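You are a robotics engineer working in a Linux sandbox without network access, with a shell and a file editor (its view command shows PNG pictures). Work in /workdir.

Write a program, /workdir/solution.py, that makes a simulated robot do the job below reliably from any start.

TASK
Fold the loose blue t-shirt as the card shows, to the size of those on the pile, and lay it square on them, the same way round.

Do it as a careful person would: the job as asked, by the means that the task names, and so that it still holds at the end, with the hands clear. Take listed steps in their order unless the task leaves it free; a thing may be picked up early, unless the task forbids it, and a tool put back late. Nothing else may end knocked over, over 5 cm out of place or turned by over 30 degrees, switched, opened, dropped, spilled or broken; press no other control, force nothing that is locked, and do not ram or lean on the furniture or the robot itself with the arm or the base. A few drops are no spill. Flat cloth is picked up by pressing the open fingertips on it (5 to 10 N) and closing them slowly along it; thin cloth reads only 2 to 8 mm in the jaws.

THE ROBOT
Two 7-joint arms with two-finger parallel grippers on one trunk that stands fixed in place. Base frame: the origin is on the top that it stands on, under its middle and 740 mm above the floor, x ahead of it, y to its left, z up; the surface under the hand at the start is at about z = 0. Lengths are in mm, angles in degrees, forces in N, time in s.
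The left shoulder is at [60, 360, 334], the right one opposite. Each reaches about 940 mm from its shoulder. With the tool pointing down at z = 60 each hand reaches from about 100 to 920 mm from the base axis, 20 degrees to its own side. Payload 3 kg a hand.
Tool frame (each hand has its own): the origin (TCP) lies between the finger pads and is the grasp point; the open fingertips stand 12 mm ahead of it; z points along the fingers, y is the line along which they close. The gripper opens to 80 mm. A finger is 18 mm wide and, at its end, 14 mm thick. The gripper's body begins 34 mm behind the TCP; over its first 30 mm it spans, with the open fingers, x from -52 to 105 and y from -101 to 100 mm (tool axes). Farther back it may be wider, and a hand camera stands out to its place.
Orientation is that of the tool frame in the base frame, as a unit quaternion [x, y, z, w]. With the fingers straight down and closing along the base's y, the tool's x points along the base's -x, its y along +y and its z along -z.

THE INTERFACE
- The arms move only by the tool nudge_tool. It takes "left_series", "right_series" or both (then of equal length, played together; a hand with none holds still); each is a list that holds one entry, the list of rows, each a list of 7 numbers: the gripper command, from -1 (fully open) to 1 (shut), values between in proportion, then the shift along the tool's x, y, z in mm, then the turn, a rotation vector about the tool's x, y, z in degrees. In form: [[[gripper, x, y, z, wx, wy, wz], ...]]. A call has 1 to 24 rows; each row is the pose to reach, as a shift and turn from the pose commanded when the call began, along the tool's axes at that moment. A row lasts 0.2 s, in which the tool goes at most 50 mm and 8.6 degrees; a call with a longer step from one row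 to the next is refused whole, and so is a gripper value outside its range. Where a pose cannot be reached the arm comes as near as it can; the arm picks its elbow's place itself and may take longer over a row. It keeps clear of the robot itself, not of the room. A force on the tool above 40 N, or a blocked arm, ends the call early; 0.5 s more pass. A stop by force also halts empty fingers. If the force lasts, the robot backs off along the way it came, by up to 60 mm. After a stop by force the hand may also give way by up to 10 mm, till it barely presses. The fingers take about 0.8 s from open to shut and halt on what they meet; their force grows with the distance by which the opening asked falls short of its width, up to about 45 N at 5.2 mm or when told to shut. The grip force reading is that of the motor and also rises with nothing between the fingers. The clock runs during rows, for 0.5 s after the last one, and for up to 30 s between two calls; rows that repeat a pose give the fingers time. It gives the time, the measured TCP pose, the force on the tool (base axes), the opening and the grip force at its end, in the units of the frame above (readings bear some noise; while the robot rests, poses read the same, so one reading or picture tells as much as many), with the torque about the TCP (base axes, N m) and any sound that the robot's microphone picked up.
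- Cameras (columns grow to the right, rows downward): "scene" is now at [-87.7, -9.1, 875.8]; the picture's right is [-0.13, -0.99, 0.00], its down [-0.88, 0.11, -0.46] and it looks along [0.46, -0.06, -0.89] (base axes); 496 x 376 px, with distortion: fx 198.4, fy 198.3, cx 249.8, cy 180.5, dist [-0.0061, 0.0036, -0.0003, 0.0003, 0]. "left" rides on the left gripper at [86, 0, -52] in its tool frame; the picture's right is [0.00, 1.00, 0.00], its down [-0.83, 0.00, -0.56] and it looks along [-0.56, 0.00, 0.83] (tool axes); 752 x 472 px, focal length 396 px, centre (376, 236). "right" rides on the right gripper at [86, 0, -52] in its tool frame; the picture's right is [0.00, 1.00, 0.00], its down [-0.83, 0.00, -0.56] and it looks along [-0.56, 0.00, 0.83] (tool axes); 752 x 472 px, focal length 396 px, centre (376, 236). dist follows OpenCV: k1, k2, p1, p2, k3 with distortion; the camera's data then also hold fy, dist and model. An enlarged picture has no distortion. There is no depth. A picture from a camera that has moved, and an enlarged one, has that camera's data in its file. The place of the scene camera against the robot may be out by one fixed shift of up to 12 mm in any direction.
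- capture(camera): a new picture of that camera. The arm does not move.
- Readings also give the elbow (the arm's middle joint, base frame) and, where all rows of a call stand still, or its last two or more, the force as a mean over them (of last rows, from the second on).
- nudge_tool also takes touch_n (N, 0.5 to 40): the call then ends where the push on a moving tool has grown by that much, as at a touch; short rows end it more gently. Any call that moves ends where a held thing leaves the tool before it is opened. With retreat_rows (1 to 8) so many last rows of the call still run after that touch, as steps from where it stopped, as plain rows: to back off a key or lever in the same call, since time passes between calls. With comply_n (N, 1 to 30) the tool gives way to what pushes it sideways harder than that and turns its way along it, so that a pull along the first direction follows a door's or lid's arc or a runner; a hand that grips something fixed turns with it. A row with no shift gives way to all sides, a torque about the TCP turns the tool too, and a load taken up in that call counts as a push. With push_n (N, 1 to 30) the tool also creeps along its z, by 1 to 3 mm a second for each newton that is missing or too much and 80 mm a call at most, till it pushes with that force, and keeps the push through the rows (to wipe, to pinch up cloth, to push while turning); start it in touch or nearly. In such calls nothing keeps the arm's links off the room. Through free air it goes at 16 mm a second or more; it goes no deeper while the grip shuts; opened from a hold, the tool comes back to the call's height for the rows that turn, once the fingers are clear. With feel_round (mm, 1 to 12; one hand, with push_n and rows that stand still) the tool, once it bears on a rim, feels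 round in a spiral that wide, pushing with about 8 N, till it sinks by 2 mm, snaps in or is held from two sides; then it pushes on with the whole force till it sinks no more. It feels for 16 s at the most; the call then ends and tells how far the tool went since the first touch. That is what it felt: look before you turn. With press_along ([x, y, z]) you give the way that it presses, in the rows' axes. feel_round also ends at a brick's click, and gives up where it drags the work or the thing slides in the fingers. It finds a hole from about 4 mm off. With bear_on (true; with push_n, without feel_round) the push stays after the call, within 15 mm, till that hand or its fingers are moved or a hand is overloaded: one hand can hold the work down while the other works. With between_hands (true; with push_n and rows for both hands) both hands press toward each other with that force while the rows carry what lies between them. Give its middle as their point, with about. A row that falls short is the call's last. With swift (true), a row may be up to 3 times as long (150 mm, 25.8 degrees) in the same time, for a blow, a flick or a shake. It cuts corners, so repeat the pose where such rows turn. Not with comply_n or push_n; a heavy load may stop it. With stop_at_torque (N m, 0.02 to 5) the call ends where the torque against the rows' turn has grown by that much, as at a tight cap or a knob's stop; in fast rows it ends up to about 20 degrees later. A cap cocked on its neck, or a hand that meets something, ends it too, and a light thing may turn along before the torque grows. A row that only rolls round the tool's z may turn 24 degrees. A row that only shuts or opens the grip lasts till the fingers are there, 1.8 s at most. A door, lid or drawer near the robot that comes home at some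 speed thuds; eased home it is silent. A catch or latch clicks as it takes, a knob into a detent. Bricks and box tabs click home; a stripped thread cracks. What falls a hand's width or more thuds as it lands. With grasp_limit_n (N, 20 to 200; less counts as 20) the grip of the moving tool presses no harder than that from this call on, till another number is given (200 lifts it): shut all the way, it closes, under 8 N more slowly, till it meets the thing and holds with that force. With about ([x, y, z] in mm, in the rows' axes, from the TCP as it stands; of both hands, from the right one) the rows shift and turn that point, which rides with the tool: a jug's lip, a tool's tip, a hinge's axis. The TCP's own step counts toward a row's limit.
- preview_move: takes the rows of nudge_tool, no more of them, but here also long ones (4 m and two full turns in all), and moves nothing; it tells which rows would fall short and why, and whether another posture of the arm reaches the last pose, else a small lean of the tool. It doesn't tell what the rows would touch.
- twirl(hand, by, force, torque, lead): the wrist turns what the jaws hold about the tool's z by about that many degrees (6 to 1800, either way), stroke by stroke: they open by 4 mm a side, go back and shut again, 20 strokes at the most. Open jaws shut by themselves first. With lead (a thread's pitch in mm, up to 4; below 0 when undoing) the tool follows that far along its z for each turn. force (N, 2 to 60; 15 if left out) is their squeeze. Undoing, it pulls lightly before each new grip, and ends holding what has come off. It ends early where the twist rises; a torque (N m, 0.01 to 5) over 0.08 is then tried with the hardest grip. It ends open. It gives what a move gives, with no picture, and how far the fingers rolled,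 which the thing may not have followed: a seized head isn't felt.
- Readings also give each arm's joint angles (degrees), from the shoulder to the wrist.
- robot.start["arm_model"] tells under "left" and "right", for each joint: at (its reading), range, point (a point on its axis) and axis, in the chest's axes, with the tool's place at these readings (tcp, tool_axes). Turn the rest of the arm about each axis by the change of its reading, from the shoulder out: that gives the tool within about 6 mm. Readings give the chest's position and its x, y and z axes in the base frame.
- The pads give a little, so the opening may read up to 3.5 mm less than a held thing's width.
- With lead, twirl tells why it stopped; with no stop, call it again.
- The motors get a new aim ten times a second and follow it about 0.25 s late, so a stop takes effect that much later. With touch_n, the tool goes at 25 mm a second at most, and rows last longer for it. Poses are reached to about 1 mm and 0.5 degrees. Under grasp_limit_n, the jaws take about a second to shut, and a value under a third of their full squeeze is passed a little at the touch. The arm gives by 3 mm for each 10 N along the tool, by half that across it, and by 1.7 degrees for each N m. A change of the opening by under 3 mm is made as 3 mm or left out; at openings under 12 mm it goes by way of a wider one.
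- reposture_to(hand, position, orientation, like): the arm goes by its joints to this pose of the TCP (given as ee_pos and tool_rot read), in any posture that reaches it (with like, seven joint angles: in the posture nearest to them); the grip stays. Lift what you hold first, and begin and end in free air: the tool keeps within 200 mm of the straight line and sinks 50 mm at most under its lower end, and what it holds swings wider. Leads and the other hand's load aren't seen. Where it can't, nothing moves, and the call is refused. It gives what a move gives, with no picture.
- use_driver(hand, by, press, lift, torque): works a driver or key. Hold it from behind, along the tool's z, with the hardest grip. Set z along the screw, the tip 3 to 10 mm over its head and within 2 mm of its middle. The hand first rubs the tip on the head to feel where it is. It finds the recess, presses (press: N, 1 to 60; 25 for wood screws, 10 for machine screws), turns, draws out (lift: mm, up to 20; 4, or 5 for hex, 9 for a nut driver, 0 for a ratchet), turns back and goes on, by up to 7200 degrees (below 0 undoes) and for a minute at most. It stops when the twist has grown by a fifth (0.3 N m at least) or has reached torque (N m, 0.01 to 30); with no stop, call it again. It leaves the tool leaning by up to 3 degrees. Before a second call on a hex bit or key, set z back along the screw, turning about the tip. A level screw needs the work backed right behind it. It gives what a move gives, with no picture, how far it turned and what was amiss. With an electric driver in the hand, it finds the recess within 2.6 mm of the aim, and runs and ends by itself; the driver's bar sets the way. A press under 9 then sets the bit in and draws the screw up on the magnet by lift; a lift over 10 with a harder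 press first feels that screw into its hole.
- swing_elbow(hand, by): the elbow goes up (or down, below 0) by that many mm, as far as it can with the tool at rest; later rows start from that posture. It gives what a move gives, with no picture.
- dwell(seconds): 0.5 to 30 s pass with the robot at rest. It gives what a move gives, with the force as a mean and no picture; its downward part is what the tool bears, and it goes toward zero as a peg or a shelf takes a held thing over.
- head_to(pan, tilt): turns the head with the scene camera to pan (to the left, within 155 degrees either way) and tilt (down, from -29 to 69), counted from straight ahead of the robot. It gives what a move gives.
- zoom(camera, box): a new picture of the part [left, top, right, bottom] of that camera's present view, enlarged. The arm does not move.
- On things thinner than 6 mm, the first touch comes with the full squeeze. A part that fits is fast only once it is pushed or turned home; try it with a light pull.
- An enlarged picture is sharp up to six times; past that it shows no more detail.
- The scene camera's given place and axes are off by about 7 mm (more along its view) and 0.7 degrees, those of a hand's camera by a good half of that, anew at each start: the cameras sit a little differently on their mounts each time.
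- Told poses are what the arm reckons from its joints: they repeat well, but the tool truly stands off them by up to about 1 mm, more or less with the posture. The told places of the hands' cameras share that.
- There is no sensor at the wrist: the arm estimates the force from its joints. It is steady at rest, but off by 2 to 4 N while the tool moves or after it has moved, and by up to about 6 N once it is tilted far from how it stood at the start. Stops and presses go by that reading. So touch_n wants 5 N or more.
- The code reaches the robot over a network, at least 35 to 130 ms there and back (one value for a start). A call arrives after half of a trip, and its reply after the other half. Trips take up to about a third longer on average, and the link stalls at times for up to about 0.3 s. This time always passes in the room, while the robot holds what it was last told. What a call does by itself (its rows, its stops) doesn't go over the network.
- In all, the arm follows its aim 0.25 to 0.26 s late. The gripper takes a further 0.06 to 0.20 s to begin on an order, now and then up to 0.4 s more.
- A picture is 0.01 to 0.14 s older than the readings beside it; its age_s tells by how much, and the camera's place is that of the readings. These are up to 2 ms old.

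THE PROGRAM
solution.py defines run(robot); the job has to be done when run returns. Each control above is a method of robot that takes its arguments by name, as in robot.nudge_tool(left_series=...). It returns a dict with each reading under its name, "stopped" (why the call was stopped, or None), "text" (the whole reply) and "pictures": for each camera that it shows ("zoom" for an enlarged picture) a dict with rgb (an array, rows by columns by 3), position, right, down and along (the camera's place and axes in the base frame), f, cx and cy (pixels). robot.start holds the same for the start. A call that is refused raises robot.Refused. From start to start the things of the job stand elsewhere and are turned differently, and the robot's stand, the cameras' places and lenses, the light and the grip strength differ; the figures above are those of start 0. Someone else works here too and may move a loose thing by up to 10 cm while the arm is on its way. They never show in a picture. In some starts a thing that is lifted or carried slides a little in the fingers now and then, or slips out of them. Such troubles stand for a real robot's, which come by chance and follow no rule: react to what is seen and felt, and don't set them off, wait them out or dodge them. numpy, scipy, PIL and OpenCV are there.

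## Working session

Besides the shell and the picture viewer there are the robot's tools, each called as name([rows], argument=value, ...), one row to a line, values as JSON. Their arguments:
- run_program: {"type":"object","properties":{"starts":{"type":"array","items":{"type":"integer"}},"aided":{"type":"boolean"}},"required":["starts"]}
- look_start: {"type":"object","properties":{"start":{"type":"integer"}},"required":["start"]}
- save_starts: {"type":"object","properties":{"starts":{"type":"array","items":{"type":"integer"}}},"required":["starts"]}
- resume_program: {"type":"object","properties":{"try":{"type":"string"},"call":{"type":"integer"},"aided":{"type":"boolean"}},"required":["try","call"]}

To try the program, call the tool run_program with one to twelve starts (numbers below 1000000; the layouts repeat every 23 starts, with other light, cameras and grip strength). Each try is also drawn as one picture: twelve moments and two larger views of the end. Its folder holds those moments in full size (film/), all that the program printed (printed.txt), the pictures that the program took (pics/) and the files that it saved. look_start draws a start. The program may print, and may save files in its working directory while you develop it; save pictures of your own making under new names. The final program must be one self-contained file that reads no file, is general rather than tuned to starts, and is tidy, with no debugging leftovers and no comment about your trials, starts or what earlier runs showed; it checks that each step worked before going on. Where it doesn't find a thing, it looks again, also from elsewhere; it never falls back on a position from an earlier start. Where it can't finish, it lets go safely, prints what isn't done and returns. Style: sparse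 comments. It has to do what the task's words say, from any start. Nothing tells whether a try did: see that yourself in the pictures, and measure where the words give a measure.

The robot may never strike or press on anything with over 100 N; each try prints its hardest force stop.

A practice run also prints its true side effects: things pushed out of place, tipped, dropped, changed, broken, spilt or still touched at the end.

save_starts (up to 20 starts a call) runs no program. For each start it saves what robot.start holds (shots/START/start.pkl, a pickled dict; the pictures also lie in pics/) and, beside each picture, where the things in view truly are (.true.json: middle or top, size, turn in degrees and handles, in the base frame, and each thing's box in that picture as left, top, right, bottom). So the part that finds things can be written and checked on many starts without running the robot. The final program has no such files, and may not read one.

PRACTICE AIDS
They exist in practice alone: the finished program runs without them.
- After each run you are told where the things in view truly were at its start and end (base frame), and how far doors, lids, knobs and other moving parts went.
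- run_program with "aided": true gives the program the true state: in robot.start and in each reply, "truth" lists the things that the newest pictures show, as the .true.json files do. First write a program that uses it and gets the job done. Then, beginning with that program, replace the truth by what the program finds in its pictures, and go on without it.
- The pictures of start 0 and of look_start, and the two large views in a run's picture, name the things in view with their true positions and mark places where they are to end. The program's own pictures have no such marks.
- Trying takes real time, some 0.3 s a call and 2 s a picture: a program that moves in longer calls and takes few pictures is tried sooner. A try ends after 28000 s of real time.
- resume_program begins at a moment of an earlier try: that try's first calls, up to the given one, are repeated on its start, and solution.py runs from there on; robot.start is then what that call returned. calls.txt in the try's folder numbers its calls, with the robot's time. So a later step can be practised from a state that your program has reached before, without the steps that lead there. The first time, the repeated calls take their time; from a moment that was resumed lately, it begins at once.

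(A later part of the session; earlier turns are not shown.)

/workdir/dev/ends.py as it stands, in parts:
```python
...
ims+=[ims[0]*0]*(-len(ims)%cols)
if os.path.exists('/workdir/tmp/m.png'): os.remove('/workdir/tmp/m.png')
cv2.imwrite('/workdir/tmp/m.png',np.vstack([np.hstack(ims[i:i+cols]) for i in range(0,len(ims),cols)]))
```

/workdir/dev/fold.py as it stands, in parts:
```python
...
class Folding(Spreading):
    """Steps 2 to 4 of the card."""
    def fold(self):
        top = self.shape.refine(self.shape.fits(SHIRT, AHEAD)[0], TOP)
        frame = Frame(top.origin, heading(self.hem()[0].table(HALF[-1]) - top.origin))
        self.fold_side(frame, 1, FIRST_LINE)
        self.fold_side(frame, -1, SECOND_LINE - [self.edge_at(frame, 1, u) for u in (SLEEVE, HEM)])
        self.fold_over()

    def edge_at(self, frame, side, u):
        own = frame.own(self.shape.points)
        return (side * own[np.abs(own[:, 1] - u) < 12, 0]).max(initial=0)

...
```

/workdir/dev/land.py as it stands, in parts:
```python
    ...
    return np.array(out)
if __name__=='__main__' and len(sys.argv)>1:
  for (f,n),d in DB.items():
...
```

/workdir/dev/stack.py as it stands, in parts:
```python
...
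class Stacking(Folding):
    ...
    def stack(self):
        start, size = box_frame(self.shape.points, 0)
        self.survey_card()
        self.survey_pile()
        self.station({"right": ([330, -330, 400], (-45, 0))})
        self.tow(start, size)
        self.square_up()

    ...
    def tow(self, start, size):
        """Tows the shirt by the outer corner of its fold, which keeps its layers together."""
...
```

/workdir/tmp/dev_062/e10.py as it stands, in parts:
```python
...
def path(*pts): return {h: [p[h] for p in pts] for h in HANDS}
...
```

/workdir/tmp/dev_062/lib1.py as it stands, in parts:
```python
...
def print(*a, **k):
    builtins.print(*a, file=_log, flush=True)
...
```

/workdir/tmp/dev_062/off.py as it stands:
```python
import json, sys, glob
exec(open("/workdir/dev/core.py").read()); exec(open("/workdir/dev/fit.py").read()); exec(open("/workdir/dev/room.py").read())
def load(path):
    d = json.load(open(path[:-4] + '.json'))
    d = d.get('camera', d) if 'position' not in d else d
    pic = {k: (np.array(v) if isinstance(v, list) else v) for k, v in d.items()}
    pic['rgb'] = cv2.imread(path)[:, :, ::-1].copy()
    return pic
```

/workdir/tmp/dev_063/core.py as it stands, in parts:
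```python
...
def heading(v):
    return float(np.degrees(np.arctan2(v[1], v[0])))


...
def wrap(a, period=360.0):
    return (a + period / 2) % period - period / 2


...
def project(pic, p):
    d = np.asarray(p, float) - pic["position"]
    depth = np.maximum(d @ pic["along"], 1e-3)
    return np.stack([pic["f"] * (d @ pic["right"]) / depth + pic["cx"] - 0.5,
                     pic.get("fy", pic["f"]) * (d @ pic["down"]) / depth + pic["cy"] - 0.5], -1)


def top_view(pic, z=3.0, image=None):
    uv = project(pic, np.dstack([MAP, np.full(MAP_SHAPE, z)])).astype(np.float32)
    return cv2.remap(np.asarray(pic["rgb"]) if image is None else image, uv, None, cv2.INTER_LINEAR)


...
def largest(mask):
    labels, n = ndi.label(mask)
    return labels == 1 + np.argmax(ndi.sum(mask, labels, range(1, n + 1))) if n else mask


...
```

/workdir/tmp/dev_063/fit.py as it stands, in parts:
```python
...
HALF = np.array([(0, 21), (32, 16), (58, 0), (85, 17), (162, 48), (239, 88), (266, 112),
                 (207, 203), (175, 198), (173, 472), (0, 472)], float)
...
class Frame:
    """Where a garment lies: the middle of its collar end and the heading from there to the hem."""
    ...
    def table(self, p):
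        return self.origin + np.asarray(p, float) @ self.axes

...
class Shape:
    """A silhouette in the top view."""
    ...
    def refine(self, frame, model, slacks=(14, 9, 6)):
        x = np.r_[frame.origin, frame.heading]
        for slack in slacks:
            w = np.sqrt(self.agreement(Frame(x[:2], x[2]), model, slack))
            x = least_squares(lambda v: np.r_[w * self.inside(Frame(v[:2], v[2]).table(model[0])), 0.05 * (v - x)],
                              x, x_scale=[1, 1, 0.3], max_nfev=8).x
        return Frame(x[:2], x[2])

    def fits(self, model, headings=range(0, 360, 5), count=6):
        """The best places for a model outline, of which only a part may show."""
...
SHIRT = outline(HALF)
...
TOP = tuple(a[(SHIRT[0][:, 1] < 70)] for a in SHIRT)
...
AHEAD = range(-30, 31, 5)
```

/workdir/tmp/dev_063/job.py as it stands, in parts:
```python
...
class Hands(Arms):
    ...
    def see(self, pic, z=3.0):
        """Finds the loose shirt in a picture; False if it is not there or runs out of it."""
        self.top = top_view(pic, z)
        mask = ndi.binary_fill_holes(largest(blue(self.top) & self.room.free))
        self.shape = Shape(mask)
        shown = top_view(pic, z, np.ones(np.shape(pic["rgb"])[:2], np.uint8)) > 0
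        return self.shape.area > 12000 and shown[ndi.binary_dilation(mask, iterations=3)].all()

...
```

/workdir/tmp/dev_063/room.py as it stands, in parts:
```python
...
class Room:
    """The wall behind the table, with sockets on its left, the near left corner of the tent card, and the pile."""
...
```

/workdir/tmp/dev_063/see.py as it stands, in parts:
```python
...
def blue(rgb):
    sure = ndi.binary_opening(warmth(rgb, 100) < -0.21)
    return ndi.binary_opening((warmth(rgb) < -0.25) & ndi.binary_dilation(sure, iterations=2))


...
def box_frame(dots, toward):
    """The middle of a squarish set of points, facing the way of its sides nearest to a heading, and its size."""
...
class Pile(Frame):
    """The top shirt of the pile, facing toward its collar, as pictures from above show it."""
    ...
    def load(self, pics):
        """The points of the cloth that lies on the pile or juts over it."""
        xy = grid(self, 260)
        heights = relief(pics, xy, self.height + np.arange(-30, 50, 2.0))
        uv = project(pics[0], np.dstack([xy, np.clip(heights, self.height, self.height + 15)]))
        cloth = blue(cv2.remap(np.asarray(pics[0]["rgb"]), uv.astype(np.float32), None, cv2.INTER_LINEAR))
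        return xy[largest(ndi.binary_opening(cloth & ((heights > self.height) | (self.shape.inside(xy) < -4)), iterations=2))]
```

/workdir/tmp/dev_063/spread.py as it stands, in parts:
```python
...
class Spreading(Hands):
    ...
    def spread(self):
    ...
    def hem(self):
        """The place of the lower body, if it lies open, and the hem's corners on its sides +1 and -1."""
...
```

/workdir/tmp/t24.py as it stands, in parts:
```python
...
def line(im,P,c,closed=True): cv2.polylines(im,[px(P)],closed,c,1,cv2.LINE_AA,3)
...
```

```bash
cd /workdir && cat > tmp/t69.py <<'E'
exec(open('/workdir/dev/off.py').read()); exec(open('/workdir/dev/see.py').read()); exec(open('/workdir/dev/tow.py').read()); import pickle,os,re
T=lambda d:next((t for t in d['truth'] or [] if t['name']=='blue t-shirt'),None)
rows=[]
for f in sorted(glob.glob(sys.argv[1])):
    ks=sorted(glob.glob(f+'/k*.pkl'))
    P=[i for i,k in enumerate(ks) if 'pack' in k]
    if not P or not os.path.exists(f+'/tow0.pkl'): continue
    i=P[-1]
    if 'side' not in ks[i-1]: continue
    s=f[5:]; r=[]
    for k in ks[i-1:i+1]:
        d=pickle.load(open(k,'rb')); t=T(d)
        if not t: break
        top=top_view(d['pic'],3 if 'side' in k else 12); room=Room(d['wall'],Frame(*d['card'])); sh=Shape(ndi.binary_fill_holes(largest(blue(top)&room.free)))
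        B,size=box_frame(sh.points,0); c=np.array(t['corners'])[:,:2]
        m,_,a=cv2.minAreaRect(c.astype(np.float32)); C=Frame(m,wrap(a,90))
        own=B.own(sh.points); u0=own[:,1].min() if 'side' in k else own[:,1].max(); band=own[abs(abs(own[:,1]-u0)-60)<15,0]
        s+=f" | {k[-8:-4]} size {size.round()} neck box {B.own(t['neck']).round()} tc {C.own(t['neck']).round()} band mid {(band.max()+band.min())/2:.0f} w {np.ptp(band):.0f} top {t['top_z']}"
        r+=[B.own(t['neck'])[0],C.own(t['neck'])[0]]
    else:
        d=pickle.load(open(f+'/tow0.pkl','rb')); t=T(d); P=Frame(*d['pile'][:2]); c=np.array(t['corners'])[:,:2]; m,_,a=cv2.minAreaRect(c.astype(np.float32)); B=Frame(m,P.heading+wrap(a-P.heading,90))
        pile=Pile(pickle.load(open(f+'/pile.pkl','rb'))['pics']); dots=pile.load(d['pics']); D,size=box_frame(dots,pile.heading)
        print(s,'| landed tc',B.own(t['neck']).round(),'box',D.own(t['neck']).round(),size.round(),'top',t['top_z']-62,'ph',round(P.heading)); rows.append(r+[B.own(t['neck'])[0],D.own(t['neck'])[0]])
rows=np.array(rows); print(rows.mean(0).round(1),rows.std(0).round(1)); print(np.corrcoef(rows.T).round(2))
print(t)
E
python tmp/t69.py 'runs/067_start*'; python tmp/t69.py 'runs/06[02]_start*' | cut -c1-260 | head -34
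```

```text
067_start116 | side size [197. 498.] neck box [  19. -236.] tc [  23. -241.] band mid -1 w 177 top 40.0 | pack size [212. 239.] neck box [22. 98.] tc [ 29. 100.] band mid 2 w 209 top 48.0 | landed tc [16. 94.] box [10. 91.] [215. 244.] top 37.0 ph 18
067_start119 | side size [196. 492.] neck box [   2. -238.] tc [   2. -237.] band mid 2 w 180 top 41.0 | pack size [213. 229.] neck box [ -2. 105.] tc [ 13. 113.] band mid 2 w 210 top 50.0 | landed tc [ -8. 102.] box [-14. 106.] [221. 244.] top 36.0 ph 3
067_start120 | side size [202. 494.] neck box [  10. -230.] tc [  27. -240.] band mid 0 w 182 top 37.0 | pack size [210. 236.] neck box [ 15. 100.] tc [21. 96.] band mid 0 w 210 top 39.0 | landed tc [ 2. 91.] box [ 8. 90.] [215. 240.] top 39.0 ph 18
067_start122 | side size [212. 494.] neck box [   5. -235.] tc [  19. -237.] band mid 5 w 182 top 40.0 | pack size [222. 238.] neck box [  6. 100.] tc [ 15. 104.] band mid 3 w 216 top 37.0 | landed tc [-9. 97.] box [ -8. 101.] [219. 244.] top 34.0 ph 14
067_start123 | side size [203. 499.] neck box [   0. -234.] tc [  11. -236.] band mid 4 w 179 top 43.0 | pack size [212. 235.] neck box [-1. 97.] tc [  3. 103.] band mid -1 w 210 top 41.0 | landed tc [-9. 95.] box [-0. 92.] [223. 242.] top 36.0 ph -23
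067_start125 | side size [201. 494.] neck box [  20. -226.] tc [  21. -235.] band mid -3 w 194 top 34.0 | pack size [210. 240.] neck box [ 25. 100.] tc [28. 93.] band mid 0 w 210 top 35.0 | landed tc [13. 83.] box [18. 85.] [214. 246.] top 36.0 ph 14
067_start126 | side size [211. 492.] neck box [  24. -236.] tc [  25. -238.] band mid -4 w 198 top 44.0 | pack size [217. 238.] neck box [ 37. 102.] tc [ 37. 102.] band mid 0 w 215 top 45.0 | landed tc [27. 94.] box [23. 97.] [224. 247.] top 38.0 ph -13
067_start128 | side size [196. 489.] neck box [  10. -237.] tc [  13. -236.] band mid 3 w 190 top 44.0 | pack size [206. 238.] neck box [ 7. 93.] tc [11. 98.] band mid 0 w 206 top 43.0 | landed tc [-1. 85.] box [-1. 90.] [222. 240.] top 40.0 ph 10
067_start129 | side size [204. 488.] neck box [   2. -233.] tc [  39. -235.] band mid 7 w 190 top 40.0 | pack size [207. 236.] neck box [ -5. 100.] tc [-5. 99.] band mid -0 w 207 top 48.0 | landed tc [-15.  86.] box [-9. 92.] [215. 244.] top 43.0 ph 11
067_start131 | side size [196. 496.] neck box [  12. -234.] tc [  11. -237.] band mid 6 w 180 top 38.0 | pack size [203. 236.] neck box [ 8. 97.] tc [ 6. 99.] band mid 0 w 203 top 39.0 | landed tc [-8. 89.] box [-0. 95.] [210. 237.] top 36.0 ph 1
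067_start132 | side size [202. 499.] neck box [   5. -232.] tc [   6. -237.] band mid 7 w 179 top 38.0 | pack size [204. 238.] neck box [  3. 105.] tc [ -6. 101.] band mid 1 w 201 top 39.0 | landed tc [-14. 102.] box [ -8. 101.] [216. 239.] top 34.0 ph -8
067_start136 | side size [202. 494.] neck box [  13. -228.] tc [  10. -237.] band mid 8 w 181 top 41.0 | pack size [208. 237.] neck box [  7. 105.] tc [ 12. 101.] band mid 0 w 207 top 36.0 | landed tc [-11.  96.] box [-7. 96.] [212. 240.] top 35.0 ph -19
[10.2 17.3 10.1 13.5 -1.6  1. ] [ 7.4 10.  11.9 12.7 12.9 11.1]
[[1.   0.27 0.94 0.82 0.87 0.84]
 [0.27 1.   0.31 0.23 0.33 0.41]
 [0.94 0.31 1.   0.89 0.95 0.94]
 [0.82 0.23 0.89 1.   0.92 0.81]
 [0.87 0.33 0.95 0.92 1.   0.93]
 [0.84 0.41 0.94 0.81 0.93 1.  ]]
{'name': 'blue t-shirt', 'centre': [142.0, -584.0, 75.0], 'corners': [[235.0, -712.0, 69.0], [297.0, -519.0, 66.0], [80.0, -462.0, 70.0], [13.0, -636.0, 75.0]], 'top_z': 97.0, 'own_corners': [[273.0, -595.0, 77.0], [250.0, -660.0, 75.0], [89.0, -628.0, 71.0], [108.0, -513.0, 76.0]], 'lies_open': 0.28, 'neck': [244.0, -620.0, 69.0]}
060_start69 | side size [204. 493.] neck box [   8. -237.] tc [   7. -240.] band mid 8 w 183 top 42.0 | pack size [203. 239.] neck box [-5. 88.] tc [-6. 91.] band mid -0 w 202 top 37.0 | landed tc [-20.  87.] box [-17.  95.] [222. 251.] top 36.0 ph -1
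060_start71 | side size [208. 492.] neck box [  -1. -234.] tc [  21. -233.] band mid 2 w 176 top 37.0 | pack size [210. 242.] neck box [ 4. 96.] tc [  8. 104.] band mid 1 w 204 top 43.0 | landed tc [-7. 98.] box [-0. 95.] [225. 243.] top 42.0 ph -26
060_start72 | side size [202. 493.] neck box [   3. -233.] tc [   3. -241.] band mid 10 w 180 top 37.0 | pack size [210. 236.] neck box [-12. 100.] tc [-16.  95.] band mid 0 w 210 top 41.0 | landed tc [-31.  87.] box [-22.  92.] [222. 243.] top 38.0 ph -14
060_start75 | side size [196. 495.] neck box [ -17. -240.] tc [ -42. -235.] band mid -5 w 182 top 39.0 | pack size [206. 236.] neck box [-10.  96.] tc [-11. 103.] band mid 0 w 206 top 41.0 | landed tc [-25.  95.] box [-15.  92.] [222. 242.] top 44.0 ph -8
060_start78 | side size [202. 496.] neck box [   6. -231.] tc [ -39. -230.] band mid 7 w 184 top 38.0 | pack size [204. 238.] neck box [-5. 91.] tc [-10.  86.] band mid 0 w 200 top 44.0 | landed tc [-25.  75.] box [-24.  87.] [211. 253.] top 37.0 ph -6
060_start79 | side size [201. 493.] neck box [  -3. -231.] tc [ -45. -235.] band mid 11 w 179 top 37.0 | pack size [208. 236.] neck box [-15. 101.] tc [-16.  99.] band mid -1 w 206 top 38.0 | landed tc [-29.  90.] box [-19.  89.] [219. 243.] top 37.0 ph 14
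060_start80 | side size [208. 489.] neck box [   1. -229.] tc [  -4. -236.] band mid 6 w 195 top 40.0 | pack size [212. 246.] neck box [-4. 95.] tc [-6. 94.] band mid 0 w 212 top 39.0 | landed tc [-28.  82.] box [-19.  84.] [226. 250.] top 37.0 ph -14
060_start81 | side size [203. 492.] neck box [  11. -230.] tc [   9. -242.] band mid 7 w 181 top 34.0 | pack size [206. 238.] neck box [ 3. 96.] tc [ 4. 91.] band mid -0 w 204 top 38.0 | landed tc [-18.  89.] box [-10.  92.] [221. 251.] top 38.0 ph -20
060_start83 | side size [203. 489.] neck box [  11. -235.] tc [  -1. -239.] band mid 7 w 181 top 37.0 | pack size [203. 234.] neck box [  2. 101.] tc [  1. 105.] band mid 0 w 202 top 42.0 | landed tc [-16.  95.] box [-6. 96.] [210. 236.] top 40.0 ph 12
060_start87 | side size [203. 494.] neck box [  -3. -230.] tc [  13. -241.] band mid 5 w 184 top 39.0 | pack size [207. 235.] neck box [-11. 110.] tc [ -8. 106.] band mid 0 w 205 top 37.0 | landed tc [-20. 100.] box [-13. 102.] [212. 237.] top 35.0 ph 3
060_start88 | side size [201. 492.] neck box [  11. -236.] tc [   4. -239.] band mid 5 w 177 top 40.0 | pack size [205. 237.] neck box [ 2. 99.] tc [ -3. 102.] band mid 1 w 203 top 38.0 | landed tc [-15.  94.] box [-5. 94.] [218. 240.] top 41.0 ph 19
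062_start100 | side size [212. 490.] neck box [ -11. -229.] tc [  13. -238.] band mid -11 w 181 top 32.0 | pack size [210. 237.] neck box [ 3. 94.] tc [ 3. 95.] band mid -1 w 208 top 47.0 | landed tc [-5. 89.] box [-15.  94.] [214. 246.] top 46.0 ph -22
062_start105 | side size [196. 490.] neck box [  -5. -237.] tc [  -2. -238.] band mid -4 w 180 top 42.0 | pack size [206. 227.] neck box [ 11. 104.] tc [ 17. 107.] band mid 0 w 206 top 39.0 | landed tc [ 6. 98.] box [  8. 102.] [215. 234.] top 47.0 ph 10
062_start107 | side size [198. 496.] neck box [   2. -231.] tc [   2. -226.] band mid 7 w 180 top 39.0 | pack size [216. 240.] neck box [-6. 94.] tc [ 1. 93.] band mid -1 w 213 top 39.0 | landed tc [-9. 88.] box [-14.  89.] [221. 243.] top 37.0 ph 7
062_start108 | side size [199. 496.] neck box [  -6. -241.] tc [  -2. -239.] band mid -4 w 180 top 39.0 | pack size [209. 238.] neck box [ 1. 84.] tc [-6. 92.] band mid 2 w 204 top 41.0 | landed tc [-17.  85.] box [-8. 86.] [215. 244.] top 42.0 ph 2
062_start109 | side size [206. 492.] neck box [   3. -227.] tc [  19. -240.] band mid 1 w 180 top 33.0 | pack size [210. 234.] neck box [  5. 102.] tc [ 3. 98.] band mid 0 w 206 top 40.0 | landed tc [-8. 88.] box [ 36. 161.] [140. 142.] top -23.0 ph -8
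062_start112 | side size [195. 491.] neck box [   5. -231.] tc [   3. -241.] band mid -1 w 190 top 40.0 | pack size [214. 234.] neck box [10. 95.] tc [20. 93.] band mid 0 w 214 top 42.0 | landed tc [-4. 81.] box [ 1. 87.] [228. 241.] top 43.0 ph -4
062_start113 | side size [198. 491.] neck box [  -1. -233.] tc [ -13. -242.] band mid 8 w 180 top 44.0 | pack size [208. 237.] neck box [-10.  91.] tc [-9. 92.] band mid 1 w 206 top 45.0 | landed tc [-30.  80.] box [-18.  82.] [218. 247.] top 39.0 ph -18
062_start114 | side size [199. 489.] neck box [   4. -233.] tc [   4. -238.] band mid 7 w 185 top 39.0 | pack size [208. 227.] neck box [  0. 100.] tc [  0. 104.] band mid 0 w 208 top 42.0 | landed tc [-18.  96.] box [-12.  99.] [217. 238.] top 35.0 ph 8
062_start93 | side size [203. 492.] neck box [   3. -239.] tc [   9. -243.] band mid -4 w 190 top 34.0 | pack size [216. 238.] neck box [10. 95.] tc [12. 99.] band mid 1 w 214 top 40.0 | landed tc [-14.  88.] box [-9. 90.] [220. 242.] top 41.0 ph 18
062_start96 | side size [203. 490.] neck box [   3. -233.] tc [  14. -240.] band mid -4 w 194 top 35.0 | pack size [214. 236.] neck box [ 8. 97.] tc [ 9. 99.] band mid 1 w 212 top 40.0 | landed tc [-6. 90.] box [ 1. 95.] [227. 244.] top 41.0 ph 3
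062_start97 | side size [200. 494.] neck box [  -4. -238.] tc [   4. -240.] band mid 1 w 186 top 41.0 | pack size [216. 236.] neck box [-3. 98.] tc [-1. 96.] band mid 1 w 214 top 36.0 | landed tc [-12.  93.] box [-12.  93.] [213. 242.] top 34.0 ph 17
062_start99 | side size [196. 494.] neck box [  -3. -228.] tc [ -29. -229.] band mid 7 w 178 top 38.0 | pack size [211. 240.] neck box [-9. 94.] tc [-4. 97.] band mid 1 w 208 top 35.0 | landed tc [-24.  80.] box [-13.  80.] [216. 250.] top 41.0 ph 13
[  0.7  -2.4  -1.4  -0.7 -16.3  -9. ] [ 6.6 18.5  7.5  9.3  9.4 12.4]
[[ 1.    0.33  0.27  0.18 -0.02  0.11]
 [ 0.33  1.    0.59  0.54  0.57  0.47]
 [ 0.27  0.59  1.    0.91  0.82  0.65]
 [ 0.18  0.54  0.91  1.    0.87  0.59]
 [-0.02  0.57  0.82  0.87  1.    0.65]
 [ 0.11  0.47  0.65  0.59  0.65  1.  ]]
{'name': 'blue t-shirt', 'centre': [84.0, -570.0, 75.0], 'corners': [[2.0, -686.0, 72.0], [239.0, -616.0, 76.0], [188.0, -431.0, 59.0], [-35.0, -504.0, 74.0]], 'top_z': 103.0, 'own_corners': [[203.0, -492.0, 72.0], [229.0, -579.0, 79.0], [41.0, -618.0, 76.0], 
```

```bash
cd /workdir && cat > tmp/t70.py <<'E'
exec(open('/workdir/dev/off.py').read()); exec(open('/workdir/dev/see.py').read()); exec(open('/workdir/dev/tow.py').read()); import pickle,os,re
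def log(*a): pass
class Hands: pass
exec(open('/workdir/dev/spread.py').read()); exec(open('/workdir/dev/fold.py').read())
T=lambda d:next((t for t in d['truth'] or [] if t['name']=='blue t-shirt'),None)
def J(k,z=3):
    d=pickle.load(open(k,'rb')); j=Folding(); j.top=top_view(d['pic'],z); j.room=Room(d['wall'],Frame(*d['card'])); j.shape=Shape(ndi.binary_fill_holes(largest(blue(j.top)&j.room.free))); j.t=T(d); j.pic=d['pic']; return j
if __name__=='__main__':
  ims=[]
  for f in sorted(glob.glob(sys.argv[1])):
    ks=sorted(glob.glob(f+'/k*.pkl')); P=[i for i,k in enumerate(ks) if 'pack' in k]
    if not P: continue
    i=P[-1]
    if 'side' not in ks[i-1] or 'side' not in ks[i-2] or 'side' in ks[i-3]: continue
    j=J(ks[i-3]); top=j.shape.refine(j.shape.fits(SHIRT,AHEAD)[0],TOP); F=Frame(top.origin,heading(j.hem()[0].table(HALF[-1])-top.origin))
    s=f[5:]+f" h {F.heading:.0f} flat neck {F.own(j.t['neck']).round()} S {F.own(j.t['own_corners'])[2:,0].round()} H {F.own(j.t['own_corners'])[:2,0].round()}"
    row=[]
    for k in ks[i-3:i+1]:
        j=J(k)
        if 'side' in k: s+=f" | neck {F.own(j.t['neck']).round()} L {[round(j.edge_at(F,1,u)) for u in (40,100,245,440)]} R {[round(j.edge_at(F,-1,u)) for u in (40,100,245,440)]}"
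        g=np.stack(np.meshgrid(np.arange(280,-280,-1.25),np.arange(510,-30,-1.25)),-1); xy=F.table(g)
        im=cv2.remap(j.pic['rgb'],project(j.pic,np.dstack([xy,np.full(xy.shape[:2],5.)])).astype(np.float32),None,cv2.INTER_LINEAR)[:,:,::-1].copy()
        n=F.own(j.t['neck']); cv2.circle(im,(int((280-n[0])/1.25),int((510-n[1])/1.25)),3,(0,255,0),-1); cv2.line(im,(224,400),(224,432),(0,0,255),1); cv2.putText(im,f[-3:],(5,20),0,0.6,(0,0,0),2); row.append(im)
    print(s); ims.append((f,np.hstack(row)))
  sel=[im for f,im in ims if any(f.endswith(a) for a in sys.argv[2:])]
  if sel: cv2.imwrite('tmp/m.png',np.vstack(sel))
E
python tmp/t70.py 'runs/067_start*' 116 125 126 129; python tmp/t70.py 'runs/06[02]_start*'
```

```text
067_start116 h 2 flat neck [ 6. 11.] S [-166.  194.] H [ 173. -158.] | neck [13. 11.] L [81, 81, 88, 101] R [162, 205, 168, 162] | neck [-1. 11.] L [67, 71, 79, 87] R [108, 110, 113, 108]
067_start119 h -1 flat neck [-5.  6.] S [-192.  158.] H [ 166. -171.] | neck [-1. 11.] L [91, 88, 91, 102] R [143, 204, 167, 159] | neck [-14.  10.] L [79, 78, 85, 91] R [100, 102, 107, 105]
067_start120 h -1 flat neck [-3. 14.] S [-170.  182.] H [ 164. -169.] | neck [-1. 14.] L [75, 78, 85, 99] R [153, 204, 165, 157] | neck [-10.  15.] L [69, 74, 79, 85] R [111, 111, 115, 115]
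067_start122 h 0 flat neck [-3.  9.] S [-180.  154.] H [ 163. -165.] | neck [ 1. 12.] L [88, 88, 89, 99] R [152, 203, 168, 159] | neck [-11.  11.] L [78, 81, 85, 87] R [102, 101, 108, 121]
067_start123 h 7 flat neck [-2. 13.] S [-192.  157.] H [ 166. -163.] | neck [ 2. 16.] L [96, 91, 90, 98] R [146, 213, 170, 160] | neck [-8. 15.] L [86, 85, 87, 88] R [93, 95, 104, 114]
067_start125 h -1 flat neck [ 4. 19.] S [-175.  174.] H [ 169. -166.] | neck [ 7. 18.] L [80, 81, 95, 101] R [158, 207, 170, 165] | neck [ 3. 20.] L [78, 79, 87, 89] R [116, 116, 112, 109]
067_start126 h 11 flat neck [4. 9.] S [-172.  180.] H [ 172. -146.] | neck [ 9. 10.] L [79, 80, 91, 102] R [155, 211, 160, 154] | neck [ 3. 11.] L [75, 78, 86, 89] R [118, 123, 121, 114]
067_start128 h -1 flat neck [-2.  6.] S [-179.  163.] H [ 154. -168.] | neck [ 1. 10.] L [88, 86, 85, 101] R [158, 207, 176, 167] | neck [-4. 12.] L [84, 84, 81, 85] R [104, 107, 106, 109]
067_start129 h 4 flat neck [-3. 12.] S [-187.  159.] H [ 153. -146.] | neck [ 3. 17.] L [101, 90, 91, 101] R [154, 213, 174, 163] | neck [-11.  15.] L [89, 78, 82, 89] R [100, 102, 111, 112]
067_start131 h -0 flat neck [ 3. 10.] S [-172.  174.] H [ 174. -165.] | neck [ 8. 14.] L [90, 88, 90, 99] R [148, 206, 167, 157] | neck [-2. 13.] L [82, 82, 86, 87] R [98, 100, 107, 109]
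067_start132 h 1 flat neck [-4. 13.] S [-176.  171.] H [ 169. -162.] | neck [-6. 13.] L [86, 85, 89, 98] R [154, 209, 173, 166] | neck [-15.  13.] L [78, 79, 83, 86] R [100, 103, 113, 112]
067_start136 h 3 flat neck [ 2. 15.] S [-175.  164.] H [ 169. -164.] | neck [ 5. 18.] L [89, 89, 90, 102] R [146, 201, 172, 164] | neck [-4. 19.] L [81, 83, 86, 88] R [98, 100, 111, 113]
060_start69 h -1 flat neck [4. 8.] S [-182.  169.] H [ 167. -173.] | neck [ 9. 12.] L [100, 99, 96, 106] R [146, 211, 168, 160] | neck [10. 10.] L [100, 101, 94, 98] R [82, 83, 90, 106]
060_start71 h -1 flat neck [-7. 12.] S [-172.  164.] H [ 161. -173.] | neck [ 1. 11.] L [89, 92, 101, 109] R [161, 206, 165, 161] | neck [-11.   9.] L [79, 84, 93, 101] R [96, 94, 101, 103]
060_start72 h -1 flat neck [-5. 13.] S [-186.  151.] H [ 172. -169.] | neck [ 0. 16.] L [96, 97, 95, 113] R [148, 203, 166, 159] | neck [-13.  14.] L [84, 87, 91, 99] R [92, 95, 101, 103]
060_start75 h 1 flat neck [-2.  3.] S [-169.  189.] H [ 170. -163.] | neck [-1.  5.] L [99, 102, 108, 110] R [153, 205, 170, 165] | neck [-9.  6.] L [91, 96, 100, 98] R [91, 91, 88, 97]
060_start78 h -1 flat neck [ 2. 13.] S [-161.  171.] H [ 179. -152.] | neck [ 4. 17.] L [100, 97, 97, 112] R [146, 199, 168, 160] | neck [-4. 16.] L [90, 89, 93, 98] R [92, 95, 99, 96]
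060_start79 h -0 flat neck [-5. 14.] S [-179.  152.] H [ 174. -168.] | neck [-1. 18.] L [103, 101, 97, 114] R [141, 199, 167, 160] | neck [-12.  17.] L [93, 93, 93, 102] R [86, 87, 97, 98]
060_start80 h 12 flat neck [-4. 12.] S [-156.  159.] H [ 166. -154.] | neck [ 3. 14.] L [104, 97, 95, 109] R [149, 201, 171, 151] | neck [-5. 15.] L [98, 95, 92, 98] R [98, 92, 99, 109]
060_start81 h 1 flat neck [ 0. 14.] S [-165.  164.] H [ 161. -164.] | neck [ 3. 16.] L [92, 89, 95, 110] R [144, 199, 169, 158] | neck [-6. 16.] L [82, 83, 89, 97] R [98, 99, 103, 104]
060_start83 h 6 flat neck [ 2. 11.] S [-179.  171.] H [ 170. -153.] | neck [ 8. 14.] L [96, 95, 96, 113] R [147, 201, 166, 155] | neck [-4. 13.] L [83, 85, 88, 98] R [96, 97, 102, 102]
060_start87 h 0 flat neck [-6. 14.] S [-177.  165.] H [ 165. -172.] | neck [-10.  16.] L [87, 89, 96, 109] R [145, 201, 166, 159] | neck [-21.  17.] L [79, 83, 88, 95] R [103, 103, 108, 105]
060_start88 h -0 flat neck [ 0. 11.] S [-177.  177.] H [ 167. -154.] | neck [ 6. 10.] L [87, 90, 96, 111] R [151, 198, 166, 157] | neck [-7.  9.] L [77, 82, 88, 99] R [99, 100, 106, 97]
062_start100 h 8 flat neck [-1. 13.] S [-173.  176.] H [ 158. -138.] | neck [ 8. 12.] L [92, 95, 103, 103] R [162, 205, 160, 154] | neck [-2. 12.] L [85, 89, 97, 93] R [95, 95, 99, 114]
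062_start105 h -1 flat neck [-5.  7.] S [-187.  174.] H [ 169. -176.] | neck [2. 6.] L [92, 90, 98, 114] R [152, 210, 167, 161] | neck [-8.  8.] L [84, 84, 90, 100] R [97, 94, 99, 97]
062_start107 h -3 flat neck [ 2. 15.] S [-182.  157.] H [ 170. -159.] | neck [ 5. 17.] L [100, 97, 98, 109] R [150, 209, 171, 164] | neck [-5. 17.] L [91, 91, 92, 97] R [86, 92, 100, 99]
062_start108 h 3 flat neck [-1.  2.] S [-168.  185.] H [ 175. -159.] | neck [0. 2.] L [90, 93, 106, 111] R [143, 200, 166, 162] | neck [-8.  3.] L [83, 86, 96, 97] R [95, 96, 97, 97]
062_start109 h -1 flat neck [ 0. 18.] S [-171.  192.] H [ 163. -161.] | neck [ 4. 17.] L [89, 89, 97, 107] R [153, 201, 165, 163] | neck [-8. 16.] L [81, 81, 89, 97] R [99, 99, 107, 109]
062_start112 h 1 flat neck [ 3. 11.] S [-165.  185.] H [ 167. -164.] | neck [ 6. 13.] L [93, 94, 97, 107] R [153, 210, 165, 161] | neck [-2. 15.] L [87, 86, 89, 93] R [105, 102, 97, 97]
062_start113 h 5 flat neck [-2. 11.] S [-170.  163.] H [ 154. -149.] | neck [ 2. 15.] L [103, 99, 104, 118] R [149, 201, 170, 162] | neck [-7. 14.] L [93, 91, 98, 105] R [85, 88, 93, 90]
062_start114 h 1 flat neck [-3. 10.] S [-175.  253.] H [ 169. -164.] | neck [ 5. 12.] L [100, 100, 103, 116] R [148, 205, 169, 158] | neck [-5. 11.] L [91, 93, 95, 103] R [90, 93, 93, 95]
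062_start93 h 1 flat neck [0. 7.] S [-151.  191.] H [ 170. -142.] | neck [4. 7.] L [88, 89, 100, 106] R [160, 198, 162, 162] | neck [0. 9.] L [88, 89, 94, 94] R [104, 102, 102, 104]
062_start96 h 1 flat neck [ 1. 10.] S [-163.  181.] H [ 161. -158.] | neck [ 5. 10.] L [90, 91, 101, 112] R [149, 201, 165, 159] | neck [-3. 13.] L [85, 89, 95, 99] R [107, 107, 103, 98]
062_start97 h -1 flat neck [-2.  7.] S [-185.  177.] H [ 172. -171.] | neck [-4. 10.] L [92, 90, 94, 108] R [148, 208, 171, 163] | neck [-11.  11.] L [86, 88, 90, 96] R [99, 98, 103, 101]
062_start99 h -1 flat neck [-2. 14.] S [-186.  163.] H [ 172. -163.] | neck [ 2. 18.] L [103, 100, 102, 107] R [149, 205, 171, 159] | neck [-9. 17.] L [91, 92, 94, 97] R [85, 91, 94, 95]
```

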